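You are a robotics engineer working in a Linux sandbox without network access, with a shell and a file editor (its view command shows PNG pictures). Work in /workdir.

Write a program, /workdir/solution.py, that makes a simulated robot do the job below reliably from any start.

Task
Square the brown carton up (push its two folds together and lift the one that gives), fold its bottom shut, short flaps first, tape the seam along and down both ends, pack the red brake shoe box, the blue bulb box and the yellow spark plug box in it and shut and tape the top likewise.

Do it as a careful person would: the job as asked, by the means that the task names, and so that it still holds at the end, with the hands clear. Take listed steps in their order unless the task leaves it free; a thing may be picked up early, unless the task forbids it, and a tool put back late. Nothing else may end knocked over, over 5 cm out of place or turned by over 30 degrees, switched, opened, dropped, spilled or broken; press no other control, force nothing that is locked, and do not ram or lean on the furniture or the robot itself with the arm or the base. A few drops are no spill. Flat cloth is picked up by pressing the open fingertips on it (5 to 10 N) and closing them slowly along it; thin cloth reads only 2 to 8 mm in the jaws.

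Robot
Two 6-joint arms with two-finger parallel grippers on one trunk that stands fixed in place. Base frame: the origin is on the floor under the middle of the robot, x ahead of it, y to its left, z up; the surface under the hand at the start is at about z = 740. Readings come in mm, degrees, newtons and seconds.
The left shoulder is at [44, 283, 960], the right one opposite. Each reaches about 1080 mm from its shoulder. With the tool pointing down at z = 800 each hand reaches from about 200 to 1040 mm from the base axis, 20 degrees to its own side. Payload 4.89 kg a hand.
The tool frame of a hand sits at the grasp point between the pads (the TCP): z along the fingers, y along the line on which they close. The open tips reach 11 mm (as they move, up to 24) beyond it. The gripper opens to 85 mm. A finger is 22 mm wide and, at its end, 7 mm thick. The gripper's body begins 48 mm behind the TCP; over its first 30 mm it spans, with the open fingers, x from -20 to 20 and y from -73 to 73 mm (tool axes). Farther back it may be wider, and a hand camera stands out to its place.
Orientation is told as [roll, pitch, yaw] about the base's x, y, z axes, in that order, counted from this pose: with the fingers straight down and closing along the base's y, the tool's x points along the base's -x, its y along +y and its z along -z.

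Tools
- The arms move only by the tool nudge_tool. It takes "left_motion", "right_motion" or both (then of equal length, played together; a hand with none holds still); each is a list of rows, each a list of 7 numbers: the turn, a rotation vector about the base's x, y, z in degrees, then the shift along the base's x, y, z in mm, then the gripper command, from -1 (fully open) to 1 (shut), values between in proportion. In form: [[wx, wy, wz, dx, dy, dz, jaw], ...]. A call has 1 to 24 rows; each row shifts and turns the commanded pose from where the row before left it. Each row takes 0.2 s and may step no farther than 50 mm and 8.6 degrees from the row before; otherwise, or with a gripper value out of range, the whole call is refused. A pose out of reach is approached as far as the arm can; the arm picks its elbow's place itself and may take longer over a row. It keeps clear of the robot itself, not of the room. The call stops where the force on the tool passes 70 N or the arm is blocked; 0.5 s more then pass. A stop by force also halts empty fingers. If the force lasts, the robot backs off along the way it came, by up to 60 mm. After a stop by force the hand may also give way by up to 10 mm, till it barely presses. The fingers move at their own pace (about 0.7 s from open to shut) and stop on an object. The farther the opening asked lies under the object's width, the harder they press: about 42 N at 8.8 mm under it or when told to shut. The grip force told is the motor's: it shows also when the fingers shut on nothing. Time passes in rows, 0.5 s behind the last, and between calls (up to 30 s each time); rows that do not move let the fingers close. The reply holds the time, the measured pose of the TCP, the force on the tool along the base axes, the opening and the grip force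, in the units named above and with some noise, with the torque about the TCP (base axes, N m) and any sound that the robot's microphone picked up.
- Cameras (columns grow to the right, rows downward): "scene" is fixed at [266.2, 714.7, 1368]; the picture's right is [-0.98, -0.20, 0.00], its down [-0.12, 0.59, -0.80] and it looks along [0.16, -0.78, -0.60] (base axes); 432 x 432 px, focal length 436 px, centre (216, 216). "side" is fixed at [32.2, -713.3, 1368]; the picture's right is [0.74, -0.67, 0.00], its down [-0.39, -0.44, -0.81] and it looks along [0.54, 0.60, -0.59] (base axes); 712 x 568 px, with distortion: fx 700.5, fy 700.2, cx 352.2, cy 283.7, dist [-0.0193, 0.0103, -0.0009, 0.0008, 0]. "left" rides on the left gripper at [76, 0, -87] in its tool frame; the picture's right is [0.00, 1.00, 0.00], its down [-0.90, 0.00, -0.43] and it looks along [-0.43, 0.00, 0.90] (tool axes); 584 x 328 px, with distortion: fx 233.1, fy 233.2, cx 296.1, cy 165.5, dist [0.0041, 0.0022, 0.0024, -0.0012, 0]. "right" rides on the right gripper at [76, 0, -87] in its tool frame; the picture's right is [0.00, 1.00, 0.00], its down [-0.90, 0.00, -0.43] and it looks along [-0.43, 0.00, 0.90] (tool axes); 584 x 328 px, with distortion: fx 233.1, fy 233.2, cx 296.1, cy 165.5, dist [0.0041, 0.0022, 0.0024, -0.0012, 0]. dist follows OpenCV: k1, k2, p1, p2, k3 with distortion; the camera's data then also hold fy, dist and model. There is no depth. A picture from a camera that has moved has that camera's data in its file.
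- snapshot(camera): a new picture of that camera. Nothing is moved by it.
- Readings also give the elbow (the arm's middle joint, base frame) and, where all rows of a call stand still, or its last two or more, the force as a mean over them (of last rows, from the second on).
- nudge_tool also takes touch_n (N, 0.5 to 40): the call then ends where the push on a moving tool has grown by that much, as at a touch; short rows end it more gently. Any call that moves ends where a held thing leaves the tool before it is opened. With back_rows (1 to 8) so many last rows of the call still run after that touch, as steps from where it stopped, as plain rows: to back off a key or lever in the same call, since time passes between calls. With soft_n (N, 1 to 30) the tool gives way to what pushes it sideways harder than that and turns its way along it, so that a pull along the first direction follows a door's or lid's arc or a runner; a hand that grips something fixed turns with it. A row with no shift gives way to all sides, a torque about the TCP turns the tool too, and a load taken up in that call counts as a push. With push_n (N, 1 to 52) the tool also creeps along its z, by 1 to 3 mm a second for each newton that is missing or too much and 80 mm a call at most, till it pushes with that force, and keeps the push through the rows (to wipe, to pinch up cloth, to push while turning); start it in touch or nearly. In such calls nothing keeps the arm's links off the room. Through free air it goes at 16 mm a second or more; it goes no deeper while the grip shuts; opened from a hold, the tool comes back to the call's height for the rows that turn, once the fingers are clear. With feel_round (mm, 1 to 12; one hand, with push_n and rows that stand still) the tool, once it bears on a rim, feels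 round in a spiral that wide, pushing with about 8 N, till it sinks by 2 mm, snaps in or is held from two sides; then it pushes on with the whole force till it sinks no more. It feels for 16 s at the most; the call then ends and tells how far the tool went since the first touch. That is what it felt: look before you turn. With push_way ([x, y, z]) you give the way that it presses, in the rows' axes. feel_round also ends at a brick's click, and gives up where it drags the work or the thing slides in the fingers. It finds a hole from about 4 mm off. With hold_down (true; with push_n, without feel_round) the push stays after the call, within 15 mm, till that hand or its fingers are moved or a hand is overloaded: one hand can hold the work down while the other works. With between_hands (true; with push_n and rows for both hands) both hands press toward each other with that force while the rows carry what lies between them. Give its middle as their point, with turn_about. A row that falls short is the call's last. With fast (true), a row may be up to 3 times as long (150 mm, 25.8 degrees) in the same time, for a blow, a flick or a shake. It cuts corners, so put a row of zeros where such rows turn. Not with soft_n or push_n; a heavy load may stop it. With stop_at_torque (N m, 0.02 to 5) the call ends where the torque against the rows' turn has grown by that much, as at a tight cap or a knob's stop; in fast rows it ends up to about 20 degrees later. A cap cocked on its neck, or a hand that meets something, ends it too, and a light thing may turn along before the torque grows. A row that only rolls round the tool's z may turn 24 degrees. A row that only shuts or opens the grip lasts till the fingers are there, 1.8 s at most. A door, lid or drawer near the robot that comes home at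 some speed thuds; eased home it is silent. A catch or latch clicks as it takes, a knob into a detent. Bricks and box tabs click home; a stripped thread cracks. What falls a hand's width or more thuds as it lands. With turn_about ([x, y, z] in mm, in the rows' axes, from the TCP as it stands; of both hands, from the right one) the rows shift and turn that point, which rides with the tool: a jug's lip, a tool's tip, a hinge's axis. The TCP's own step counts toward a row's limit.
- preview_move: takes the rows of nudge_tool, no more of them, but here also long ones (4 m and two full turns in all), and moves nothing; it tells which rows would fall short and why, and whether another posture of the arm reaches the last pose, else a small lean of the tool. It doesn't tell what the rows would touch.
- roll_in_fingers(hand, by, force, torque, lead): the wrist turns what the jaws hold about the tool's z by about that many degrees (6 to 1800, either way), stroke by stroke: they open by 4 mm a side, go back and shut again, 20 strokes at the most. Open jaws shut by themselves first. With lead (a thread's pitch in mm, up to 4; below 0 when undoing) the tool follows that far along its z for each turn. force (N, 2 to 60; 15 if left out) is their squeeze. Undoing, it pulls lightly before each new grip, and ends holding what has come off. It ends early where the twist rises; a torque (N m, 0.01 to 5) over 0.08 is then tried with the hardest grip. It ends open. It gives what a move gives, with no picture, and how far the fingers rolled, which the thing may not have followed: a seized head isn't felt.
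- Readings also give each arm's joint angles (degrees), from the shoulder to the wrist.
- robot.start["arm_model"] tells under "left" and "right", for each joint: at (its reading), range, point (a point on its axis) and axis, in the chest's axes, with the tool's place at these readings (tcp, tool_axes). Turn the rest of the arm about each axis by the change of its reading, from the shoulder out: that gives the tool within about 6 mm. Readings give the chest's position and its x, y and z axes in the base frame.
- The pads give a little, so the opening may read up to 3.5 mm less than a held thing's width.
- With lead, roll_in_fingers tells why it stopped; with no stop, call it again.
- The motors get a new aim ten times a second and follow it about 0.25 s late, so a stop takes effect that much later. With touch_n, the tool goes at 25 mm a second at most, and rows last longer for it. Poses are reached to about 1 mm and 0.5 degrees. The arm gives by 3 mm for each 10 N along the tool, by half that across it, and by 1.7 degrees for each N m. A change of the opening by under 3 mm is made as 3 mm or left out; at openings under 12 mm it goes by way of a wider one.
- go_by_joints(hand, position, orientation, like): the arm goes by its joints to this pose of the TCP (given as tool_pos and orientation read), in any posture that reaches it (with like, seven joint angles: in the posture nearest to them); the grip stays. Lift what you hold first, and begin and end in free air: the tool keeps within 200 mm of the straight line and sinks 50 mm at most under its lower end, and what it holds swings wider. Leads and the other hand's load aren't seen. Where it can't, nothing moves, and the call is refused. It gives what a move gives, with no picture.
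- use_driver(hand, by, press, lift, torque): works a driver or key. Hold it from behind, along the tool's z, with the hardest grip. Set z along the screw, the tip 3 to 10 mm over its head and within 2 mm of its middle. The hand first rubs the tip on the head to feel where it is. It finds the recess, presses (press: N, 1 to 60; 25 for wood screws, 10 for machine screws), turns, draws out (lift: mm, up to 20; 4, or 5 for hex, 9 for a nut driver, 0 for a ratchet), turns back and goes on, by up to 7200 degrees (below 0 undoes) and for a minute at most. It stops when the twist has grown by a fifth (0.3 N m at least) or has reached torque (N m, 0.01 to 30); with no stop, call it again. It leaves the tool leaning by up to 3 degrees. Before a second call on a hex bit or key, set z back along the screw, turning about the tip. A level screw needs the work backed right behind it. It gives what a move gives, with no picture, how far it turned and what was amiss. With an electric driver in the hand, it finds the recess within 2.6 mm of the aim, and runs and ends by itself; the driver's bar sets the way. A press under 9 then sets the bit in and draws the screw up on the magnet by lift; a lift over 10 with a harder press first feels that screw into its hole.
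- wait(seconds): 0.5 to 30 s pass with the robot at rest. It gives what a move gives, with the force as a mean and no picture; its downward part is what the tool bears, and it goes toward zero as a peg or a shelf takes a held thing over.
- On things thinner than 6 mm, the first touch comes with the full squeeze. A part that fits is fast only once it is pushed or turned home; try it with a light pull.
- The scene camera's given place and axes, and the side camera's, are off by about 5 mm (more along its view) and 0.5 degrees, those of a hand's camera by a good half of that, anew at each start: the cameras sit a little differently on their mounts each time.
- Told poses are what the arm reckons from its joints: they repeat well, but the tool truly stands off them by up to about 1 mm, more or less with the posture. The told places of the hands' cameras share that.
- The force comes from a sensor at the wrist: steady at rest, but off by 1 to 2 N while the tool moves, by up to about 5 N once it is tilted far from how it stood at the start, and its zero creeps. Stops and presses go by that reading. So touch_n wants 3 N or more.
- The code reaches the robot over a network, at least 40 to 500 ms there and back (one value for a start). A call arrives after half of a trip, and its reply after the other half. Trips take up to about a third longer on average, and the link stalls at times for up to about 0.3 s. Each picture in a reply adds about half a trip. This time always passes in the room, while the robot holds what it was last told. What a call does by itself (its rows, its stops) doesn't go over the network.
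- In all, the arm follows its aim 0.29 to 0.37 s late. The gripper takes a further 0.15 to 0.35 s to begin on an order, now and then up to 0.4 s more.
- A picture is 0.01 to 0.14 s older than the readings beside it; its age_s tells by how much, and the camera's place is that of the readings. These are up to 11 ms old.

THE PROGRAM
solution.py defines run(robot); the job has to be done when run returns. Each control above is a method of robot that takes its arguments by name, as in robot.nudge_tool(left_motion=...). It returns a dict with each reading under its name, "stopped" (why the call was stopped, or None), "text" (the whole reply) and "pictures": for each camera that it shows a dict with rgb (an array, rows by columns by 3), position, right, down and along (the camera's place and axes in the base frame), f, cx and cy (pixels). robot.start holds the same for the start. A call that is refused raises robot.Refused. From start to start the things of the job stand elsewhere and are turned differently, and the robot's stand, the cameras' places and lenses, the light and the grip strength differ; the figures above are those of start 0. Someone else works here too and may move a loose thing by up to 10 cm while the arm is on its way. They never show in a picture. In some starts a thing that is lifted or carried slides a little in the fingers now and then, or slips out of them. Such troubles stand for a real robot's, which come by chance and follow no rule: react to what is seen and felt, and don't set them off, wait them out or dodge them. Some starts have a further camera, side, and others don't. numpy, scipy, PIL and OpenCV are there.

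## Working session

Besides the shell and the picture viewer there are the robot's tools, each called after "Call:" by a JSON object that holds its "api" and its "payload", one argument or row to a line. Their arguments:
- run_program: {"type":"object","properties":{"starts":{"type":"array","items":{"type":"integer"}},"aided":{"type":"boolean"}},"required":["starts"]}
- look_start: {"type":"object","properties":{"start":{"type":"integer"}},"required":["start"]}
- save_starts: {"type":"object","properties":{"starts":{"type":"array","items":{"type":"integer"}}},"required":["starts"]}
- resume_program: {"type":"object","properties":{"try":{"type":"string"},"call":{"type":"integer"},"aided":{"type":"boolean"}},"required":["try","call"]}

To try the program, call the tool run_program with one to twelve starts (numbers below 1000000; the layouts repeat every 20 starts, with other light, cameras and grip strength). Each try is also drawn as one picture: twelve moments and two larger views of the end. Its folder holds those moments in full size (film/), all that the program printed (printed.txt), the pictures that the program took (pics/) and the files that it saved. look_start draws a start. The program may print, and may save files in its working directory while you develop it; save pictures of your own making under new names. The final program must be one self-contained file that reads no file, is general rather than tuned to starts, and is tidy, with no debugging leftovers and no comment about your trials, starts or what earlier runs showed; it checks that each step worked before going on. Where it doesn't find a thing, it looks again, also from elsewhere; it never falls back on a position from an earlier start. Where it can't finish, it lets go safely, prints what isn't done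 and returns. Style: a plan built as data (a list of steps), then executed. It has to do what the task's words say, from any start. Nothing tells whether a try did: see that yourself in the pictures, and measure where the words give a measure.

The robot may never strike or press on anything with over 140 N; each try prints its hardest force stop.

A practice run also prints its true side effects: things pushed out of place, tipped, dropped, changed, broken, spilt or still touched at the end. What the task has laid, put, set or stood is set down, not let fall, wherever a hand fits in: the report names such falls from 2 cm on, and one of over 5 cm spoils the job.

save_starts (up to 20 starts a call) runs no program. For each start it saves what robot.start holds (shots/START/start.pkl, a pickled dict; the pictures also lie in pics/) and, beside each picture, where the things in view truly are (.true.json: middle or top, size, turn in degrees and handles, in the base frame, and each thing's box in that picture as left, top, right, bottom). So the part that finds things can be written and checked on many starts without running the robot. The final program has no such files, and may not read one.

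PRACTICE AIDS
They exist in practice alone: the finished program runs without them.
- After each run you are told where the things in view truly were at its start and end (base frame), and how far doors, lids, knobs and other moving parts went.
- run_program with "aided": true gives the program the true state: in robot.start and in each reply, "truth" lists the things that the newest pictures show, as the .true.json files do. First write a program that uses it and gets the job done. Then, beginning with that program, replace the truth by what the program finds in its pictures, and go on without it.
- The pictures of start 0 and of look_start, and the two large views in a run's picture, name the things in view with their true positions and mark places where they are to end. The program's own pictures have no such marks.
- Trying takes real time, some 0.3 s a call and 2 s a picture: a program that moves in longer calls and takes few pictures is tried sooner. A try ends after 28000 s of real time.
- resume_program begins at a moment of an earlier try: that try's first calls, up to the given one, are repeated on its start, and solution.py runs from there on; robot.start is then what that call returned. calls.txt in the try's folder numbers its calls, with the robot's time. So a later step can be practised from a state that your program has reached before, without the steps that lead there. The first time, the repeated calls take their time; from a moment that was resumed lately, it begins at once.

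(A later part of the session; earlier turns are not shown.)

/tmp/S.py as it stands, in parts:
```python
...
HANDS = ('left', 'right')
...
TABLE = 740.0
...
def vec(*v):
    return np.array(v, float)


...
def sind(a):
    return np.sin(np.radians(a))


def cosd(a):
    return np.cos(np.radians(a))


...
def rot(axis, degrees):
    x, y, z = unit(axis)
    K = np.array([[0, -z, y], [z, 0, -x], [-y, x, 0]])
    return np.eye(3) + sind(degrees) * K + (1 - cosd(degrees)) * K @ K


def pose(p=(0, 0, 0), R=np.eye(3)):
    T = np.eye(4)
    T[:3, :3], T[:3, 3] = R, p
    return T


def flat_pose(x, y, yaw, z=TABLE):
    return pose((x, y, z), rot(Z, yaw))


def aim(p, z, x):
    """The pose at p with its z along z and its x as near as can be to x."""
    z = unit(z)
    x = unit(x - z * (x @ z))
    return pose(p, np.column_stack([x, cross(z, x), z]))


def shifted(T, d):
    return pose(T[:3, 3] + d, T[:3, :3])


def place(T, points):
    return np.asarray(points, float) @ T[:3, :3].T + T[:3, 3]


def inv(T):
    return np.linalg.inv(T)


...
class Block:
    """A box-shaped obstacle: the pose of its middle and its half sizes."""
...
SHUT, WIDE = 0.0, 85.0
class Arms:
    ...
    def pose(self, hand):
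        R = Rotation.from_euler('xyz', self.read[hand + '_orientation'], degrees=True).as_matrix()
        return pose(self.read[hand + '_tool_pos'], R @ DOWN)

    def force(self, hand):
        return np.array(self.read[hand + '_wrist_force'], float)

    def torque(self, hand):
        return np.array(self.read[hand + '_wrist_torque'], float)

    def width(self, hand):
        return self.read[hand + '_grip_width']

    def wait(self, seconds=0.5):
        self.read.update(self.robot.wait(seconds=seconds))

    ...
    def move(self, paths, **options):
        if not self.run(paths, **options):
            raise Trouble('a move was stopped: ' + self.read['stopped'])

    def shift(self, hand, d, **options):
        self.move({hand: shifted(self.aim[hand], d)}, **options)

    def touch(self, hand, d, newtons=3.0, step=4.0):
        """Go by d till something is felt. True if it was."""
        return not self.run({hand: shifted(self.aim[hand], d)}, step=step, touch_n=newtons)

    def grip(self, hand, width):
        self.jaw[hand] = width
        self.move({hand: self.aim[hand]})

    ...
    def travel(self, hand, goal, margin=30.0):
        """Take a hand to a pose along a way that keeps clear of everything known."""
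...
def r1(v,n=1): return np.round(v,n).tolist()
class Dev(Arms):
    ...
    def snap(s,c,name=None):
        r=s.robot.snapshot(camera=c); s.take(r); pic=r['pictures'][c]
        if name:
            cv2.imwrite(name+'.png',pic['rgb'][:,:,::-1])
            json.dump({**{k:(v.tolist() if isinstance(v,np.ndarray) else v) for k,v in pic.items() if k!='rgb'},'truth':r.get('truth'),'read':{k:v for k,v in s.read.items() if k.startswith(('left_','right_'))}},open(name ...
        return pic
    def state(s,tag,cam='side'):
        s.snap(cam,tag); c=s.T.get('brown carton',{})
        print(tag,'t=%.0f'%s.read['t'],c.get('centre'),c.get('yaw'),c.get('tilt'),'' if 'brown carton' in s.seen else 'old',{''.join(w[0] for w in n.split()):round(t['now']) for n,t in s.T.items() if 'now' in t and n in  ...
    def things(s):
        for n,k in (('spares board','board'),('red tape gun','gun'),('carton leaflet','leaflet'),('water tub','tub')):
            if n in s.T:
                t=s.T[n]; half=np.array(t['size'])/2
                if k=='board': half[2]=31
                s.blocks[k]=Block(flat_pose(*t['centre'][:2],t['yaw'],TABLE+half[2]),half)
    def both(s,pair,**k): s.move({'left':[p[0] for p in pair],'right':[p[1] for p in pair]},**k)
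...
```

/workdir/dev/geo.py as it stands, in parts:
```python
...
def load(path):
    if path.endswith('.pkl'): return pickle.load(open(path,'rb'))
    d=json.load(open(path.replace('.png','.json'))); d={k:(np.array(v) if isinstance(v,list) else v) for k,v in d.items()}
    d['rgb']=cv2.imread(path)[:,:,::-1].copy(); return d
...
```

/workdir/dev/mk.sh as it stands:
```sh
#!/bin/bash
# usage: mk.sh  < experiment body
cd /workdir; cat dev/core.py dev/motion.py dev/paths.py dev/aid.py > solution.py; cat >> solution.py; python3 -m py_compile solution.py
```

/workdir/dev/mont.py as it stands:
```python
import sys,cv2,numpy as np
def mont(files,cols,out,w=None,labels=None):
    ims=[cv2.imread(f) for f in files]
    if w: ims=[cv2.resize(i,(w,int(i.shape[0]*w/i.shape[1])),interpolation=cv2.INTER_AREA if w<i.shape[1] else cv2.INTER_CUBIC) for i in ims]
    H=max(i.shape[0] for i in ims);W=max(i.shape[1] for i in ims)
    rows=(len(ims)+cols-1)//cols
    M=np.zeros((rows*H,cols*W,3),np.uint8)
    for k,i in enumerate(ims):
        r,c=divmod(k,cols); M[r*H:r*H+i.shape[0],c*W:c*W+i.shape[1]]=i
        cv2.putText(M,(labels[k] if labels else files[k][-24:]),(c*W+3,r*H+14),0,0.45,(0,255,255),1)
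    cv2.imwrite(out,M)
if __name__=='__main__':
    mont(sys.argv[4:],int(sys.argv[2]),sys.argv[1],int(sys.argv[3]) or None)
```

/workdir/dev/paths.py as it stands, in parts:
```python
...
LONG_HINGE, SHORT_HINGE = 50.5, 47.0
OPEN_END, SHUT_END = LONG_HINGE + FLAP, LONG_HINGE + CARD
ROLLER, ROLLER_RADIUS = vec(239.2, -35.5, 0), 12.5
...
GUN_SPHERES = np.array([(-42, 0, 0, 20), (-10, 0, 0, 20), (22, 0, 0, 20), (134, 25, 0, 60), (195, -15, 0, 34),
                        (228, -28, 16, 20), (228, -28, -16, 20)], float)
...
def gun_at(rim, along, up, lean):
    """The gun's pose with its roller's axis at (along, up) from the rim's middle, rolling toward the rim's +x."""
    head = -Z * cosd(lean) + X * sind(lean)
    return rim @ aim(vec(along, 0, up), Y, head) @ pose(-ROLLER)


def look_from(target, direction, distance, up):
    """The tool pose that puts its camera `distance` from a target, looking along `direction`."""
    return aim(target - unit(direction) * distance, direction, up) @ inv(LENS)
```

View /tmp/m.png

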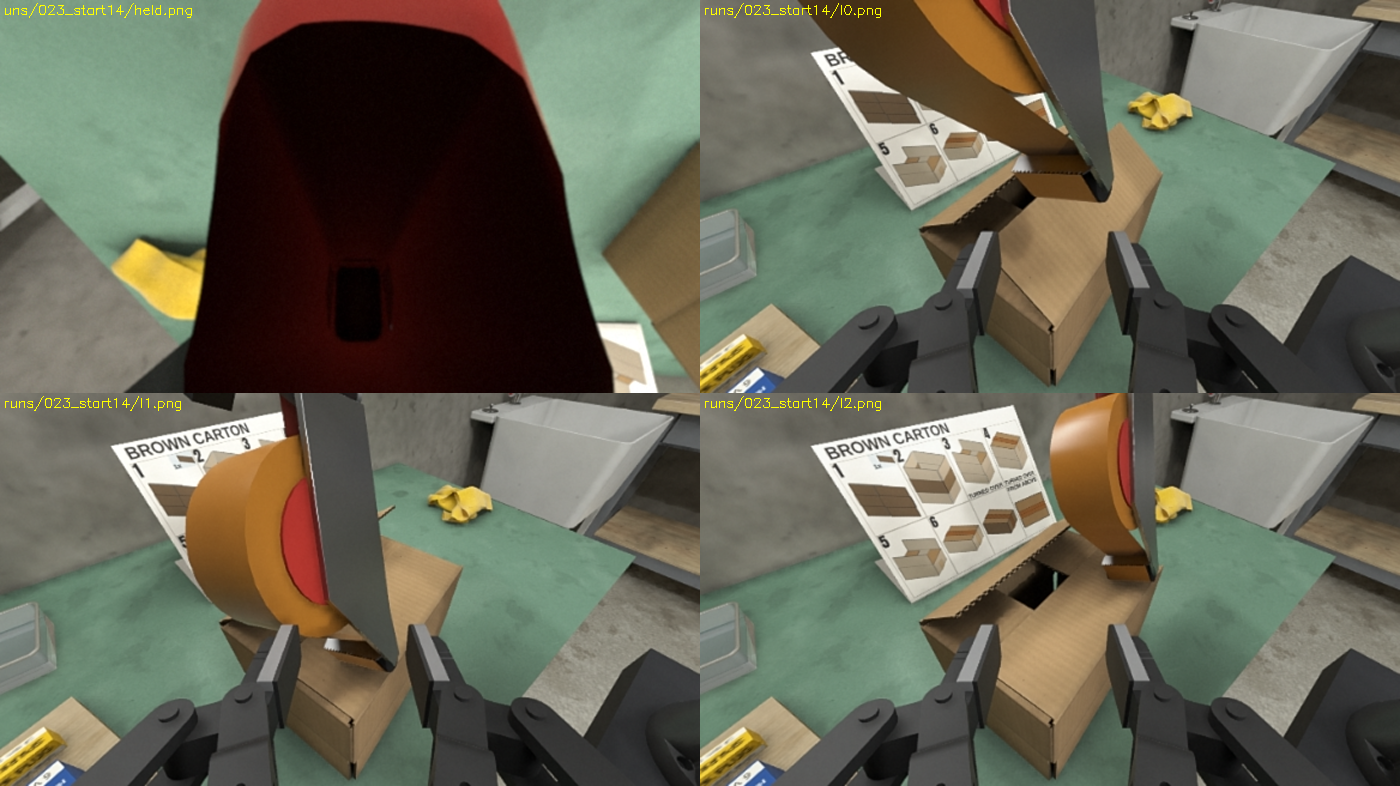

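View /workdir/runs/023_start14/rolled.png

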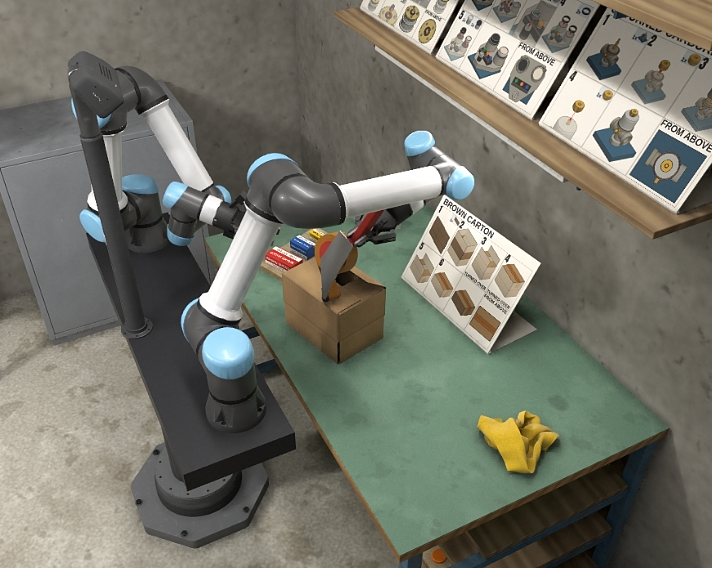

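```bash
cd /workdir; python3 -c "
import json
for n in ['held','l0','l1','l2','rolled']:
    d=json.load(open(f'runs/023_start14/{n}.json'))
    print(n,d['read']['right_tool_pos'],d['read']['right_orientation'],d['read']['right_wrist_force'],d['read']['right_wrist_torque'],d['read']['right_grip_width'],d['read']['right_finger_force'])
    for t in d['truth']:
        if 'gun' in t['name'] or 'tape' in t['name']: print('   ',t)
"; ls runs; ls runs/014*; cat runs/014*/printed.txt | head -60; grep -h -i -A12 gun shots/14/pics/000_side.true.json | head -60
```

```text
held [397.2, -623.9, 891.0] [-0.2, -19.1, 7.1] [0.5, 0.0, -4.9] [-0.1, 0.3, 0.0] 22.0 27.9
    {'name': 'red tape gun', 'centre': [445.0, -601.0, 875.0], 'size': [307.0, 125.0, 58.0], 'yaw': 7.0, 'tilt': 21, 'foot_top_z': [792.0, 958.0], 'handles': [[360.0, -628.0, 909.0]]}
l0 [432.6, -162.3, 1217.9] [47.2, 62.0, 58.7] [-6.5, 0.2, -2.7] [-0.12, -0.73, 0.12] 22.0 27.6
    {'name': 'red tape gun', 'centre': [409.0, -134.0, 1177.0], 'size': [307.0, 125.0, 58.0], 'yaw': 153.0, 'tilt': 109, 'foot_top_z': [1011.0, 1342.0], 'handles': [[453.0, -170.0, 1253.0]]}
l1 [433.1, -162.1, 1127.5] [48.3, 62.3, 59.9] [-5.7, 0.3, 6.2] [-0.09, -0.3, 0.21] 22.0 27.8
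    {'name': 'red tape gun', 'centre': [408.0, -134.0, 1087.0], 'size': [307.0, 125.0, 58.0], 'yaw': 153.0, 'tilt': 110, 'foot_top_z': [921.0, 1252.0], 'handles': [[453.0, -170.0, 1162.0]]}
l2 [468.4, -296.1, 1127.4] [48.9, 61.7, 60.3] [-6.8, 1.7, 6.0] [0.22, -0.31, 0.12] 22.0 28.3
    {'name': 'red tape gun', 'centre': [444.0, -267.0, 1087.0], 'size': [307.0, 125.0, 58.0], 'yaw': 152.0, 'tilt': 110, 'foot_top_z': [921.0, 1253.0], 'handles': [[489.0, -304.0, 1162.0]]}
rolled [468.4, -296.1, 1127.4] [48.9, 61.7, 60.3] [-6.8, 1.7, 6.0] [0.22, -0.31, 0.12] 22.0 28.3
    {'name': 'red tape gun', 'centre': [444.0, -267.0, 1087.0], 'size': [307.0, 125.0, 58.0], 'yaw': 152.0, 'tilt': 110, 'foot_top_z': [921.0, 1253.0], 'handles': [[489.0, -304.0, 1162.0]]}
002_start0
003_start0
004_start0
005_start0
005_start12
006_start0
007_start0
008_start15
009_start15
010_start15
011_start2
012_start2
013_start2
014_start2
015_start14
016_start14
017_start14
018_start14
019_start14
020_start14
021_start14
022_start14
023_start14
a.json
a.png
b.json
b.png
c.json
c.png
calls.txt
d.json
d.png
film
film.png
pics
printed.txt
s1.json
s1.png
solution.py
  STOP 58.8 stopped in row 1 (right hand): the arm was blocked (forearm on something outside); the commanded pose is now the measured one
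a dz 25.0 [[-0.7, 0.4], [-1.3, 0.9], [-0.9, 0.2], [-0.6, 0.7], [-0.7, 0.1], [-0.5, 0.3]] []
b dz -5.6 [[0.7, 11.3], [-1.5, 9.7], [-1.7, 9.7], [-1.5, 11.1], [-0.5, -0.2], [0.7, -0.3]] []
c dz -3.1 [[-2.5, 14.1], [1.2, 11.7], [-0.0, 7.7], [0.9, 7.3], [-0.6, -0.7], [0.1, -0.7]] []
d dz -6.2 [[-3.2, 16.1], [-2.9, 15.7], [-3.0, 15.7], [-2.4, 15.6], [-0.4, -0.5], [0.3, -0.3]] []
taken
```

```bash
cd /workdir; python3 -c "
import json,glob
for f in sorted(glob.glob('runs/01[234]*/*.json')):
    d=json.load(open(f))
    r=d.get('read',{})
    print(f,r.get('right_tool_pos'),r.get('right_orientation'),r.get('right_wrist_torque'),r.get('right_grip_width'),r.get('right_finger_force'))
    for t in d.get('truth') or []:
        if 'gun' in t['name'] or 'tape' in t['name']: print('   ',t)
"; ls runs/01[1234]*; cat dev/e_tape.py
```

```text
runs/012_start2/away.json [701.1, -445.2, 1000.3] [90.0, -38.2, -65.7] [-0.08, -0.18, 0.09] 22.1 31.9
    {'name': 'red tape gun', 'centre': [693.0, -427.0, 963.0], 'size': [307.0, 125.0, 58.0], 'yaw': 114.0, 'tilt': 90, 'foot_top_z': [819.0, 1106.0], 'handles': [[719.0, -484.0, 1034.0]]}
runs/012_start2/c0.json [677.0, -389.5, 945.2] [109.1, -89.8, -85.0] [0.26, -0.13, 0.08] 22.1 31.4
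    {'name': 'red tape gun', 'centre': [684.0, -405.0, 906.0], 'size': [307.0, 125.0, 58.0], 'yaw': 133.0, 'tilt': 90, 'foot_top_z': [752.0, 1060.0], 'handles': [[677.0, -390.0, 1000.0]]}
runs/012_start2/c1.json [669.0, -370.1, 993.8] [63.6, -90.0, -39.5] [0.13, -0.11, 0.1] 22.1 31.7
    {'name': 'red tape gun', 'centre': [676.0, -386.0, 955.0], 'size': [307.0, 125.0, 58.0], 'yaw': 153.0, 'tilt': 90, 'foot_top_z': [801.0, 1108.0], 'handles': [[669.0, -370.0, 1048.0]]}
runs/012_start2/p20.json [681.5, -398.0, 970.2] [89.2, -70.4, -65.2] [0.04, -0.13, -0.04] 22.1 32.0
    {'name': 'red tape gun', 'centre': [683.0, -401.0, 928.0], 'size': [307.0, 125.0, 58.0], 'yaw': 115.0, 'tilt': 90, 'foot_top_z': [762.0, 1093.0], 'handles': [[690.0, -415.0, 1022.0]]}
runs/012_start2/p35.json [697.2, -432.9, 940.1] [89.8, -55.2, -65.7] [-0.04, -0.11, -0.01] 22.1 31.7
    {'name': 'red tape gun', 'centre': [694.0, -425.0, 898.0], 'size': [307.0, 125.0, 58.0], 'yaw': 114.0, 'tilt': 90, 'foot_top_z': [737.0, 1060.0], 'handles': [[710.0, -461.0, 985.0]]}
runs/012_start2/p45.json [705.5, -452.4, 914.7] [89.8, -45.3, -65.7] [-0.05, -0.19, 0.0] 22.1 31.9
    {'name': 'red tape gun', 'centre': [699.0, -438.0, 875.0], 'size': [307.0, 125.0, 58.0], 'yaw': 115.0, 'tilt': 90, 'foot_top_z': [722.0, 1027.0], 'handles': [[722.0, -487.0, 953.0]]}
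runs/012_start2/p55.json [708.7, -458.8, 899.1] [89.5, -39.7, -65.4] [-0.05, -0.26, 0.03] 22.1 31.6
    {'name': 'red tape gun', 'centre': [701.0, -442.0, 861.0], 'size': [307.0, 125.0, 58.0], 'yaw': 115.0, 'tilt': 90, 'foot_top_z': [715.0, 1007.0], 'handles': [[727.0, -497.0, 934.0]]}
runs/012_start2/p65.json [707.8, -459.4, 900.2] [90.0, -38.3, -65.7] [-0.12, -0.14, 0.14] 22.1 31.6
    {'name': 'red tape gun', 'centre': [696.0, -440.0, 868.0], 'size': [307.0, 125.0, 58.0], 'yaw': 115.0, 'tilt': 90, 'foot_top_z': [724.0, 1012.0], 'handles': [[722.0, -498.0, 939.0]]}
runs/012_start2/pull.json [701.8, -446.1, 899.9] [90.1, -38.2, -65.7] [-0.07, -0.23, 0.07] 22.1 31.8
    {'name': 'red tape gun', 'centre': [694.0, -428.0, 862.0], 'size': [307.0, 125.0, 58.0], 'yaw': 114.0, 'tilt': 90, 'foot_top_z': [718.0, 1006.0], 'handles': [[720.0, -485.0, 933.0]]}
runs/013_start2/l0.json [677.2, -389.5, 943.7] [77.4, -89.9, -53.3] [0.16, -0.09, 0.15] 22.1 32.0
runs/013_start2/l1.json [669.2, -370.4, 993.9] [63.3, -90.0, -39.2] [0.17, -0.17, 0.06] 22.1 31.8
runs/013_start2/s1.json [669.2, -370.4, 993.9] [63.3, -90.0, -39.2] [0.17, -0.17, 0.06] 22.1 31.8
runs/014_start2/a.json [778.2, -463.7, 974.6] [90.3, -55.5, -66.4] [-0.01, -0.19, 0.04] 22.1 32.1
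    {'name': 'red tape gun', 'centre': [776.0, -455.0, 930.0], 'size': [307.0, 125.0, 58.0], 'yaw': 110.0, 'tilt': 92, 'foot_top_z': [768.0, 1093.0], 'handles': [[788.0, -492.0, 1017.0]]}
runs/014_start2/b.json [634.9, -312.3, 991.3] [-90.1, -60.2, 114.1] [0.26, -0.06, -0.03] 22.1 31.0
    {'name': 'red tape gun', 'centre': [650.0, -345.0, 964.0], 'size': [307.0, 125.0, 58.0], 'yaw': -63.0, 'tilt': 91, 'foot_top_z': [800.0, 1129.0], 'handles': [[623.0, -289.0, 1036.0]]}
runs/014_start2/c.json [633.4, -485.0, 1000.7] [89.8, -90.0, -65.8] [0.16, -0.18, 0.01] 22.1 31.8
    {'name': 'red tape gun', 'centre': [640.0, -500.0, 960.0], 'size': [307.0, 125.0, 58.0], 'yaw': 145.0, 'tilt': 89, 'foot_top_z': [805.0, 1114.0], 'handles': [[634.0, -485.0, 1053.0]]}
runs/014_start2/d.json [692.0, -444.0, 974.4] [89.8, -75.0, -65.8] [0.08, -0.16, -0.03] 22.1 32.4
    {'name': 'red tape gun', 'centre': [694.0, -449.0, 931.0], 'size': [307.0, 125.0, 58.0], 'yaw': 111.0, 'tilt': 91, 'foot_top_z': [766.0, 1096.0], 'handles': [[697.0, -457.0, 1025.0]]}
runs/014_start2/s1.json [692.0, -444.0, 974.4] [89.8, -75.0, -65.8] [0.08, -0.16, -0.03] 22.1 32.4
    {'name': 'red tape gun', 'centre': [694.0, -449.0, 931.0], 'size': [307.0, 125.0, 58.0], 'yaw': 111.0, 'tilt': 91, 'foot_top_z': [766.0, 1096.0], 'handles': [[697.0, -457.0, 1025.0]]}
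runs/011_start2:
calls.txt
film
film.png
held.json
held.png
l0.json
l0.png
l1.json
l1.png
pics
printed.txt
s1.json
s1.png
solution.py
up.json
up.png

runs/012_start2:
away.json
away.png
c0.json
c0.png
c1.json
c1.png
calls.txt
film
film.png
p20.json
p20.png
p35.json
p35.png
p45.json
p45.png
p55.json
p55.png
p65.json
p65.png
pics
printed.txt
pull.json
pull.png
solution.py

runs/013_start2:
calls.txt
film
film.png
l0.json
l0.png
l1.json
l1.png
pics
printed.txt
s1.json
s1.png
solution.py

runs/014_start2:
a.json
a.png
b.json
b.png
c.json
c.png
calls.txt
d.json
d.png
film
film.png
pics
printed.txt
s1.json
s1.png
solution.py
def run(robot):
    b=Bot(robot); h='right'
    g=b.T['red tape gun']; a=heading(g['yaw']); H=np.array(g['handles'][0])
    c=b.T['brown carton']; u=heading(c['yaw']); v=np.cross(Z,u); O=A(*c['centre'][:2],TABLE)
    R=frame(-Z,a); P=H+55*a+[0,0,2]
    b.jmove(h,P+[0,0,130],R,jaw_for(55)); b.move(h,P,step=30); b.grip(h,1); b.by(h,[0,0,200],step=20); b.snap(h,'held')
    m=-u; S=O+260*u+10*v+A(0,0,13+12.5)
    b.jmove(h,*gun_pose(S+[0,0,80],m,0)); b.wait(1); b.show('up',[h]); print(b.last['right_joint angles']); b.snap('side','up'); b.tr('gun')
    b.jmove('left',O-90*u+90*v+[0,0,130],frame(-Z*cosd(20)+u*sind(20),-u),1); b.by('left',[0,0,-85]); b.by('left',[0,0,-25],touch_n=5); b.by('left',[0,0,-8]); b.show('hold',['left'])
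    b.snap('left','l0')
    b.move(h,*gun_pose(S+[0,0,10],m,0)); b.by(h,[0,0,-20],touch_n=4); b.show('touch',[h]); print(b.pose(h)[0]-gun_pose(S,m,0)[0])
    b.by(h,[0,0,-2]); b.show('press',[h])
    for i in range(4):
        b.by(h,m*20,step=5); b.show('drag',[h])
    b.snap('left','l1'); b.snap('side','s1'); b.tr('gun')
```

```bash
cd /workdir; python3 - <<'E'
import cv2,numpy as np
def c(f,x0,y0,x1,y1,s): return cv2.resize(cv2.imread(f)[y0:y1,x0:x1],None,fx=s,fy=s,interpolation=cv2.INTER_CUBIC)
a=c('runs/023_start14/l0.png',200,50,375,190,4)
b=c('runs/023_start14/l2.png',260,30,435,170,4)
d=cv2.resize(cv2.imread('runs/011_start2/held.png'),(700,393))
e=cv2.resize(cv2.imread('runs/013_start2/l0.png'),(700,393))
cv2.imwrite('/tmp/m.png',np.vstack([np.hstack([a,b]),np.hstack([d,e])]))
E
ls runs/008_start15 runs/009_start15 runs/010_start15
```

```text
runs/008_start15:
calls.txt
film
film.png
free105.json
free105.png
free130.json
free130.png
free150.json
free150.png
free172.json
free172.png
free90.json
free90.png
pics
printed.txt
solution.py
t105.json
t105.png
t130.json
t130.png
t150.json
t150.png
t172.json
t172.png
t90.json
t90.png
w.json
w.png

runs/009_start15:
alone.json
alone.png
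calls.txt
film
film.png
free150.json
free150.png
free174.json
free174.png
pics
printed.txt
solution.py
t110.json
t110.png
t125.json
t125.png
t150.json
t150.png
t174.json
t174.png
w.json
w.png

runs/010_start15:
a.json
a.png
b.json
b.png
c.json
c.png
calls.txt
film
film.png
pics
printed.txt
solution.py
```

View /tmp/m.png

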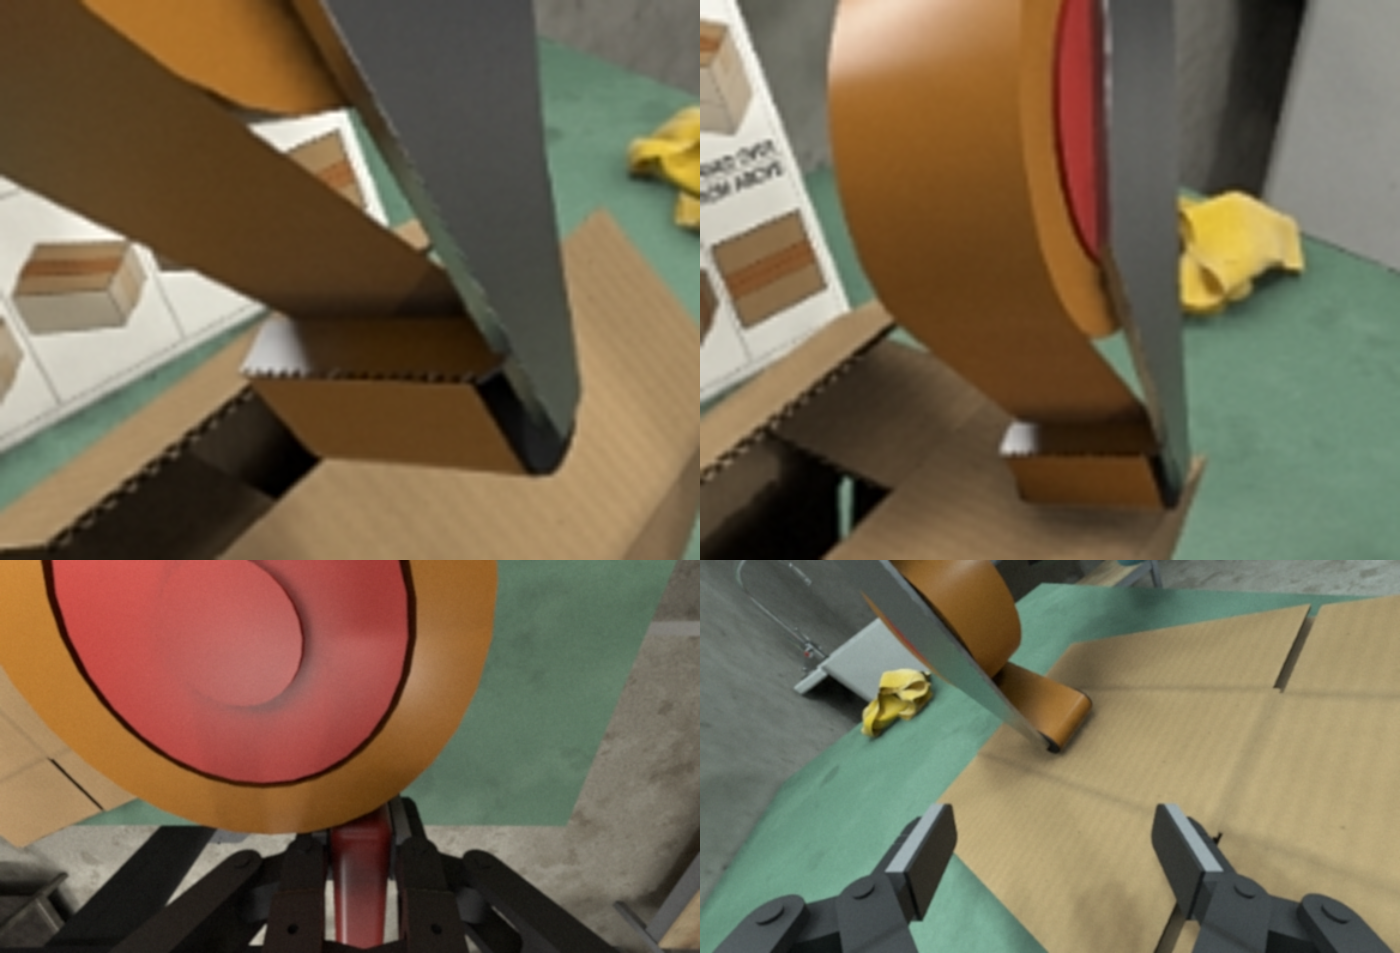

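```bash
cd /workdir
cat > dev/x3.py <<'E'
def run(robot):
    b=Dev(robot); b.snap('side'); b.things()
    b.blocks['leaflet']=Block(flat_pose(880,-274,-84,873),(210,75,133))
    rim=flat_pose(440.5,-200,-75,TABLE+OPEN_END+LONG_HINGE)
    b.blocks['carton']=Block(rim@pose((0,0,-65)),(124,89,122))
    b.both([[shifted(b.aim[h],100*Z) for h in HANDS]])
    b.travel('left',look_from(rim[:3,3],vec(0.55,-0.45,-0.7),330,Z))
    gun=flat_pose(441,-602.5,7,769)@pose((-94,-17,0))
    gam=20; G=aim((60,0,4),-Z*cosd(gam)+X*sind(gam),-X); h='right'
    b.jaw[h]=45.; b.travel(h,gun@G@pose((0,0,-90))); b.move({h:gun@G},step=20); b.grip(h,SHUT); print(b.width(h),r1(b.force(h)))
    b.shift(h,120*Z,step=10); b.snap(h,'held'); b.blocks.pop('gun',0); print(b.T['red tape gun'],b.torque(h))
    b.load[h]=GUN_SPHERES.copy(); b.load[h][:,:3]=place(inv(G),GUN_SPHERES[:,:3])
    b.travel(h,gun_at(rim,-70,100,-20)@G); b.wait(); f0=b.force(h); b.snap('left','l0'); print(b.T['red tape gun'])
    def rep(t):
        f=(b.force(h)-f0)@rim[:3,:3]; print(t,r1(f),r1((inv(rim)@b.pose(h)@inv(G)@pose(ROLLER))[:3,3]),[l for l in b.read['text'].split('\n') if 'sound' in l or 'hear' in l])
    b.move({h:gun_at(rim,-70,24,-20)@G},step=10); rep('near'); b.touch(h,-20*Z,7); rep('touch'); b.shift(h,-2*Z); rep('press'); b.snap('left','l1')
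    for i in range(4): b.shift(h,35*rim[:3,0],step=6); rep('roll')
    b.snap('left','l2'); b.state('rolled'); print(b.T['red tape gun'])
E
dev/mk.sh < dev/x3.py
```

```text
(no output)
```

Call:
{"api": "resume_program", "payload": {
  "try": "021_start14",
  "call": 69,
  "aided": true
}}

```text
start 14: the program ran to its end; ended at 191 s after 26 calls; force stops 0; side effects: parcel gun is still touched; picture: runs/024_start14/film.png
truly, at the start (base frame, mm): brown carton middle [433.0, -199.0, 742.0], turned -92.0 degrees; red brake shoe box middle [424.0, 138.0, 776.0], turned 115.0 degrees; brown carton inside top [388.0, -197.0, 828.0], turned -92.0 degrees; blue bulb box middle [508.0, 170.0, 780.0], turned 111.0 degrees; yellow spark plug box middle [587.0, 201.0, 771.0], turned 108.0 degrees; spares board middle [508.0, 170.0, 749.0], turned 111.0 degrees; brown carton back top flap middle [520.0, -372.0, 752.0], turned to 0.0 degrees (shut 90.0, open 0.0); brown carton right top flap middle [515.0, -407.0, 745.0], turned to -0.0 degrees (shut 90.0, open 0.0); brown carton back wall middle [426.0, -368.0, 752.0], turned to 178.0 degrees (shut 90.0, open 0.0); brown carton right wall middle [425.0, -404.0, 745.0], turned to 2.0 degrees (shut 90.0, open 0.0); brown carton front top flap middle [526.0, -202.0, 742.0], turned to 0.0 degrees (shut 90.0, open 0.0); brown carton left top flap middle [524.0, -167.0, 749.0], turned to 0.0 degrees (shut 90.0, open 0.0); water tub middle [816.0, 250.0, 767.0], turned -90.0 degrees; brown carton left wall middle [434.0, -163.0, 749.0], turned to 2.0 degrees (shut 90.0, open 0.0); brown carton back bottom flap middle [333.0, -365.0, 752.0], turned to 0.0 degrees (shut 90.0, open 0.0); brown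 carton right bottom flap middle [335.0, -400.0, 745.0], turned to -0.0 degrees (shut 90.0, open 0.0)
truly, at the end (base frame, mm): brown carton middle [350.0, -223.0, 876.0], turned -74.0 degrees; red brake shoe box middle [424.0, 138.0, 776.0], turned 115.0 degrees; brown carton inside top [434.0, -200.0, 921.0], turned -74.0 degrees; blue bulb box middle [508.0, 170.0, 780.0], turned 111.0 degrees; yellow spark plug box middle [587.0, 201.0, 771.0], turned 108.0 degrees; red tape gun middle [455.0, -266.0, 1090.0], turned 120.0 degrees; brown carton left bottom flap middle [412.0, -126.0, 923.0], turned to 90.1 degrees (shut 90.0, open 0.0); brown carton back bottom flap middle [485.0, -188.0, 954.0], turned to 52.1 degrees (shut 90.0, open 0.0); brown carton right bottom flap middle [456.0, -277.0, 923.0], turned to 90.1 degrees (shut 90.0, open 0.0); brown carton front bottom flap middle [392.0, -212.0, 927.0], turned to 90.3 degrees (shut 90.0, open 0.0); brown carton left wall middle [401.0, -84.0, 876.0], turned to 89.0 degrees (shut 90.0, open 0.0); brown carton right wall middle [468.0, -318.0, 876.0], turned to 89.0 degrees (shut 90.0, open 0.0); brown carton back wall middle [518.0, -179.0, 876.0], turned to 91.0 degrees (shut 90.0, open 0.0); brown carton left top flap middle [401.0, -84.0, 787.0], turned to -0.0 degrees (shut 90.0, open 0.0); brown carton front top flap middle [353.0, -223.0, 783.0], turned to 3.1 degrees (shut 90.0, open 0.0); brown carton right top flap middle [467.0, -318.0, 786.0], turned to -0.0 degrees (shut 90.0, open 0.0)
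truly, parts that move: brown carton back top flap turns from 90 (shut) to 0 (open) degrees: 0 at the start, 0 to 0.3 on the way, 0.2 at the end; brown carton right top flap turns from 90 (shut) to 0 (open) degrees: -0 at the start, -0 to -0 on the way, -0 at the end; brown carton back wall turns from 90 (shut) to 0 (open) degrees: 178 at the start, 90.9 to 178 on the way, 91 at the end; brown carton right wall turns from 90 (shut) to 0 (open) degrees: 2 at the start, 2 to 89.1 on the way, 89 at the end; brown carton front top flap turns from 90 (shut) to 0 (open) degrees: 0 at the start, 0 to 3.1 on the way, 3.1 at the end; brown carton left top flap turns from 90 (shut) to 0 (open) degrees: 0 at the start, 0 to 0 on the way, -0 at the end; brown carton left wall turns from 90 (shut) to 0 (open) degrees: 2 at the start, 2 to 89.1 on the way, 89 at the end; brown carton back bottom flap turns from 90 (shut) to 0 (open) degrees: 0 at the start, 0 to 53.1 on the way, 52.1 at the end
22.0 [-1.0, 0.8, 4.2]
{'name': 'red tape gun', 'centre': [444.0, -601.0, 885.0], 'size': [307.0, 125.0, 58.0], 'yaw': 7.0, 'tilt': 5, 'foot_top_z': [843.0, 928.0], 'handles': [[353.0, -630.0, 894.0]]} [-0.1   0.28  0.01]
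{'name': 'red tape gun', 'centre': [419.0, -132.0, 1178.0], 'size': [307.0, 125.0, 58.0], 'yaw': 123.0, 'tilt': 95, 'foot_top_z': [1010.0, 1345.0], 'handles': [[441.0, -175.0, 1259.0]]}
near [-0.4, 0.7, 2.3] [-70.7, 1.7, 24.2] []
touch [-0.8, -0.5, 3.0] [-70.0, -1.2, 12.2] []
press [-0.0, -0.1, 9.0] [-70.1, -1.3, 12.0] []
roll [-1.5, -0.2, 7.5] [-37.9, -0.6, 12.2] []
roll [-1.5, -0.1, 6.1] [-2.5, -0.3, 12.2] []
roll [-1.6, -0.1, 6.0] [32.8, -0.3, 12.0] []
roll [-1.6, 0.6, 6.2] [67.2, -0.1, 12.2] []
rolled t=190 [350.0, -223.0, 876.0] -74.0 90  {'fbf': 90, 'bbf': 52, 'bw': 91, 'lbf': 90, 'rbf': 90, 'rw': 89, 'ftf': 3, 'rtf': 0, 'lw': 89, 'ltf': 0} F [4.0, -1.3, 2.0] [-5.7, 1.9, 5.0]
{'name': 'red tape gun', 'centre': [455.0, -266.0, 1090.0], 'size': [307.0, 125.0, 58.0], 'yaw': 120.0, 'tilt': 95, 'foot_top_z': [922.0, 1257.0], 'handles': [[476.0, -310.0, 1171.0]]}
```

```bash
cd /workdir; python3 dev/mont.py /tmp/m.png 2 700 runs/024_start14/{held,l0,l1,l2}.png
```

```text
(no output)
```

View /tmp/m.png

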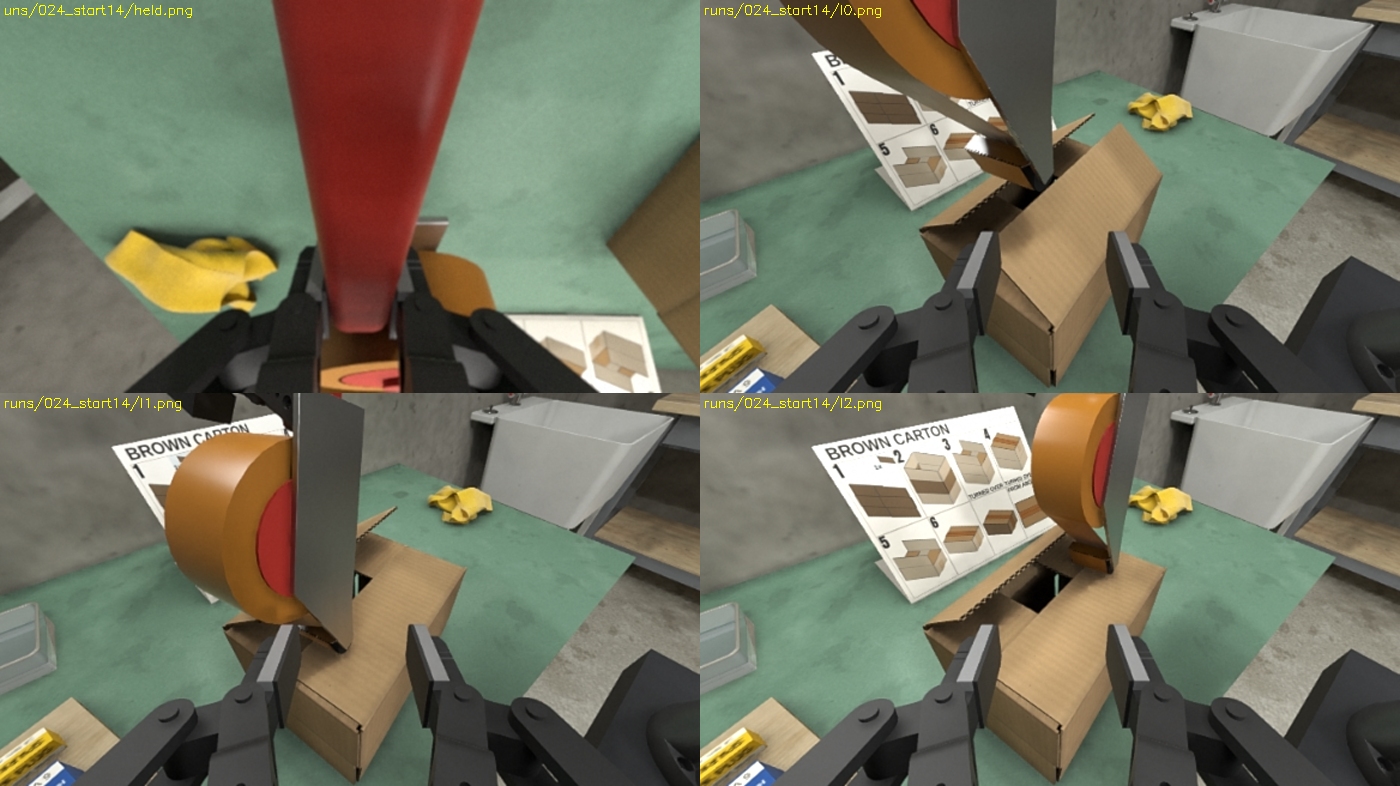

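```bash
cd /workdir; tail -22 runs/024_start14/calls.txt | tr '\n' ';'; cat >> dev/aid.py <<'E'
def true_grip(b,G,h='right'):
    """G refined from the true centre and handle points (pivot about b and shift)."""
    t=b.T['red tape gun']; P=place(inv(b.pose(h)),[t['centre'],t['handles'][0]])
    def model(p): return pose(G[:3,3]+(p[1],0,p[2]),rot(Y,p[0])@G[:3,:3])
    r=optimize.least_squares(lambda p:np.r_[(place(inv(model(p)),[(94,17,0),(0,0,0)])-P).ravel(),0.5*p[1:]],[0,0,0])
    print('grip',r1(r.x),r1(r.fun)); return model(r.x)
E
cat > dev/x3.py <<'E'
def run(robot):
    b=Dev(robot); b.snap('side'); b.things(); h='right'; b.blocks.pop('gun',0)
    rim=flat_pose(440.5,-200,-75,TABLE+OPEN_END+LONG_HINGE)
    gam=20; G=true_grip(b,aim((60,0,4),-Z*cosd(gam)+X*sind(gam),-X))
    b.load[h]=GUN_SPHERES.copy(); b.load[h][:,:3]=place(inv(G),GUN_SPHERES[:,:3])
    b.move({h:gun_at(rim,-100,100,-20)@G}); b.wait(); f0=b.force(h); b.snap('left','l0'); print(b.T['red tape gun'])
    def rep(t):
        f=(b.force(h)-f0)@rim[:3,:3]; print(t,r1(f),r1((inv(rim)@b.pose(h)@inv(G)@pose(ROLLER))[:3,3]),[l for l in b.read['text'].split('\n') if 'sound' in l or 'hear' in l])
    b.move({h:gun_at(rim,-100,24,-20)@G},step=10); rep('near'); b.touch(h,-20*Z,7); rep('touch'); b.shift(h,-2*Z); rep('press'); b.snap('left','l1')
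    for i in range(4): b.shift(h,35*rim[:3,0],step=6); rep('roll')
    b.snap('left','l2'); b.state('rolled'); print(b.T['red tape gun'])
E
dev/mk.sh < dev/x3.py
```

```text
74 152.1 s nudge_tool;75 154.1 s nudge_tool;76 157.9 s nudge_tool;77 159.8 s nudge_tool;78 161.6 s nudge_tool;79 165.1 s nudge_tool;80 165.4 s snapshot;81 167.1 s nudge_tool;82 171.3 s nudge_tool;83 172.7 s nudge_tool;84 174.0 s wait;85 174.4 s snapshot;86 177.2 s nudge_tool;87 179.1 s nudge_tool;88 180.3 s nudge_tool;89 180.6 s snapshot;90 183.0 s nudge_tool;91 185.2 s nudge_tool;92 187.3 s nudge_tool;93 189.5 s nudge_tool;94 189.9 s snapshot;95 190.4 s snapshot;
```

Call:
{"api": "resume_program", "payload": {
  "try": "024_start14",
  "call": 84,
  "aided": true
}}

```text
start 14: the program ran to its end; ended at 194 s after 14 calls; force stops 0; side effects: parcel gun is still touched; picture: runs/025_start14/film.png
truly, at the start (base frame, mm): brown carton middle [433.0, -199.0, 742.0], turned -92.0 degrees; red brake shoe box middle [424.0, 138.0, 776.0], turned 115.0 degrees; brown carton inside top [388.0, -197.0, 828.0], turned -92.0 degrees; blue bulb box middle [508.0, 170.0, 780.0], turned 111.0 degrees; yellow spark plug box middle [587.0, 201.0, 771.0], turned 108.0 degrees; spares board middle [508.0, 170.0, 749.0], turned 111.0 degrees; brown carton back top flap middle [520.0, -372.0, 752.0], turned to 0.0 degrees (shut 90.0, open 0.0); brown carton right top flap middle [515.0, -407.0, 745.0], turned to -0.0 degrees (shut 90.0, open 0.0); brown carton back wall middle [426.0, -368.0, 752.0], turned to 178.0 degrees (shut 90.0, open 0.0); brown carton right wall middle [425.0, -404.0, 745.0], turned to 2.0 degrees (shut 90.0, open 0.0); brown carton front top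 flap middle [526.0, -202.0, 742.0], turned to 0.0 degrees (shut 90.0, open 0.0); brown carton left top flap middle [524.0, -167.0, 749.0], turned to 0.0 degrees (shut 90.0, open 0.0); water tub middle [816.0, 250.0, 767.0], turned -90.0 degrees; brown carton left wall middle [434.0, -163.0, 749.0], turned to 2.0 degrees (shut 90.0, open 0.0); brown carton back bottom flap middle [333.0, -365.0, 752.0], turned to 0.0 degrees (shut 90.0, open 0.0); brown carton right bottom flap middle [335.0, -400.0, 745.0], turned to -0.0 degrees (shut 90.0, open 0.0)
truly, at the end (base frame, mm): brown carton middle [358.0, -221.0, 876.0], turned -75.0 degrees; red brake shoe box middle [424.0, 138.0, 776.0], turned 115.0 degrees; brown carton inside top [442.0, -198.0, 921.0], turned -75.0 degrees; blue bulb box middle [508.0, 170.0, 780.0], turned 111.0 degrees; yellow spark plug box middle [587.0, 201.0, 771.0], turned 108.0 degrees; red tape gun middle [450.0, -237.0, 1091.0], turned 105.0 degrees; brown carton left bottom flap middle [421.0, -124.0, 923.0], turned to 90.0 degrees (shut 90.0, open 0.0); brown carton right bottom flap middle [463.0, -275.0, 923.0], turned to 90.0 degrees (shut 90.0, open 0.0); brown carton front bottom flap middle [400.0, -210.0, 927.0], turned to 90.3 degrees (shut 90.0, open 0.0); brown carton back bottom flap middle [485.0, -189.0, 927.0], turned to 90.3 degrees (shut 90.0, open 0.0); brown carton left wall middle [411.0, -82.0, 876.0], turned to 89.1 degrees (shut 90.0, open 0.0); brown carton right wall middle [474.0, -317.0, 876.0], turned to 89.1 degrees (shut 90.0, open 0.0); brown carton back wall middle [526.0, -178.0, 876.0], turned to 90.9 degrees (shut 90.0, open 0.0); brown carton left top flap middle [411.0, -82.0, 787.0], turned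 to -0.0 degrees (shut 90.0, open 0.0); brown carton front top flap middle [358.0, -221.0, 783.0], turned to -0.2 degrees (shut 90.0, open 0.0); brown carton right top flap middle [474.0, -317.0, 787.0], turned to -0.0 degrees (shut 90.0, open 0.0)
truly, parts that move: brown carton back top flap turns from 90 (shut) to 0 (open) degrees: 0 at the start, 0 to 0.3 on the way, 0.3 at the end; brown carton right top flap turns from 90 (shut) to 0 (open) degrees: -0 at the start, -0 to -0 on the way, -0 at the end; brown carton back wall turns from 90 (shut) to 0 (open) degrees: 178 at the start, 90.9 to 178 on the way, 90.9 at the end; brown carton right wall turns from 90 (shut) to 0 (open) degrees: 2 at the start, 2 to 89.1 on the way, 89.1 at the end; brown carton front top flap turns from 90 (shut) to 0 (open) degrees: 0 at the start, -0.2 to 0.6 on the way, -0.2 at the end; brown carton left top flap turns from 90 (shut) to 0 (open) degrees: 0 at the start, 0 to 0 on the way, -0 at the end; brown carton left wall turns from 90 (shut) to 0 (open) degrees: 2 at the start, 2 to 89.1 on the way, 89.1 at the end; brown carton back bottom flap turns from 90 (shut) to 0 (open) degrees: 0 at the start, 0 to 90.3 on the way, 90.3 at the end
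grip [-6.2, -3.6, -0.2] [-0.2, -0.2, 0.1, 1.0, -0.2, -0.4, -1.8, -0.1]
{'name': 'red tape gun', 'centre': [414.0, -103.0, 1180.0], 'size': [307.0, 125.0, 58.0], 'yaw': 105.0, 'tilt': 90, 'foot_top_z': [1015.0, 1346.0], 'handles': [[427.0, -150.0, 1262.0]]}
near [-0.6, -1.4, 5.6] [-100.8, -3.0, 24.2] []
touch [-0.4, -0.4, 6.3] [-101.0, -1.4, 10.4] ['heard: rip']
press [0.3, 0.2, 11.6] [-101.2, -1.2, 10.4] []
roll [-1.5, -0.4, 8.7] [-67.9, -0.4, 10.2] ['heard: rip']
roll [-1.7, 0.6, 9.6] [-33.4, -0.2, 10.1] ['heard: rip']
roll [-1.0, 0.1, 9.2] [1.1, -0.3, 10.3] ['heard: rip']
roll [-1.9, 0.6, 9.0] [36.0, -0.8, 10.1] ['heard: rip']
rolled t=192 [358.0, -221.0, 876.0] -75.0 90  {'lbf': 90, 'fbf': 90, 'bbf': 90, 'rbf': 90, 'bw': 91, 'ftf': 0, 'rw': 89, 'rtf': 0, 'lw': 89, 'ltf': 0} F [3.5, -1.2, 2.3] [-5.9, 2.2, 6.4]
{'name': 'red tape gun', 'centre': [450.0, -237.0, 1091.0], 'size': [307.0, 125.0, 58.0], 'yaw': 105.0, 'tilt': 90, 'foot_top_z': [925.0, 1256.0], 'handles': [[462.0, -285.0, 1172.0]]}
```

```bash
cd /workdir; python3 dev/mont.py /tmp/m.png 2 700 runs/025_start14/{l1,l2}.png
```

```text
(no output)
```

View /tmp/m.png

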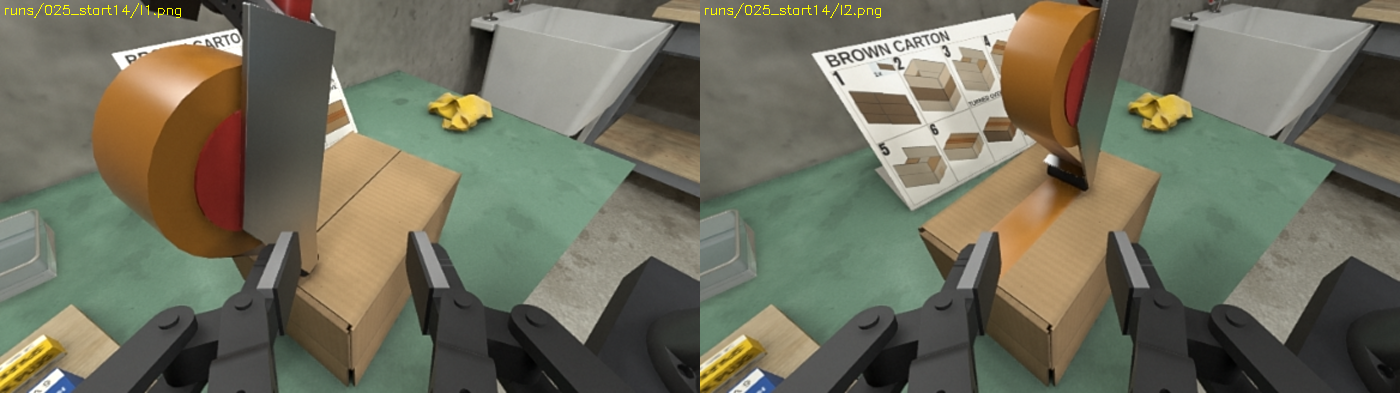

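```bash
cd /workdir; tail -16 runs/025_start14/calls.txt | tr '\n' ';'
cat >> dev/aid.py <<'E'
def heard(b): return [l for l in b.read['text'].split('\n') if 'heard' in l]
E
cat > dev/x3.py <<'E'
def run(robot):
    b=Dev(robot); b.snap('side'); b.things(); h='right'; b.blocks.pop('gun',0)
    rim=flat_pose(440.5,-200,-75,TABLE+OPEN_END+LONG_HINGE)
    gam=20; G=true_grip(b,aim((60,0,4),-Z*cosd(gam)+X*sind(gam),-X))
    b.load[h]=GUN_SPHERES.copy(); b.load[h][:,:3]=place(inv(G),GUN_SPHERES[:,:3])
    def rep(t):
        f=(b.force(h))@rim[:3,:3]; print(t,r1(f),r1((inv(rim)@b.pose(h)@inv(G)@pose(ROLLER))[:3,3]),heard(b))
    b.wait(); rep('start'); print(sorted(b.read.keys()))
    for i in range(4): b.shift(h,8*Z,step=4); rep('lift')
    b.snap('left','l0')
    b.shift(h,30*rim[:3,0],step=6); rep('fwd'); b.snap('left','l1'); b.state('a')
    b.shift(h,40*Z,step=6); rep('up'); b.snap('left','l2'); b.state('b')
    b.shift(h,60*Z,step=6); rep('up'); b.snap('left','l3'); b.state('c')
E
dev/mk.sh < dev/x3.py
```

```text
83 172.7 s nudge_tool;84 174.0 s wait;85 174.4 s snapshot;86 175.7 s nudge_tool;87 177.0 s wait;88 177.4 s snapshot;89 180.2 s nudge_tool;90 182.2 s nudge_tool;91 183.4 s nudge_tool;92 183.7 s snapshot;93 186.0 s nudge_tool;94 188.2 s nudge_tool;95 190.4 s nudge_tool;96 192.5 s nudge_tool;97 192.8 s snapshot;98 193.3 s snapshot;
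```

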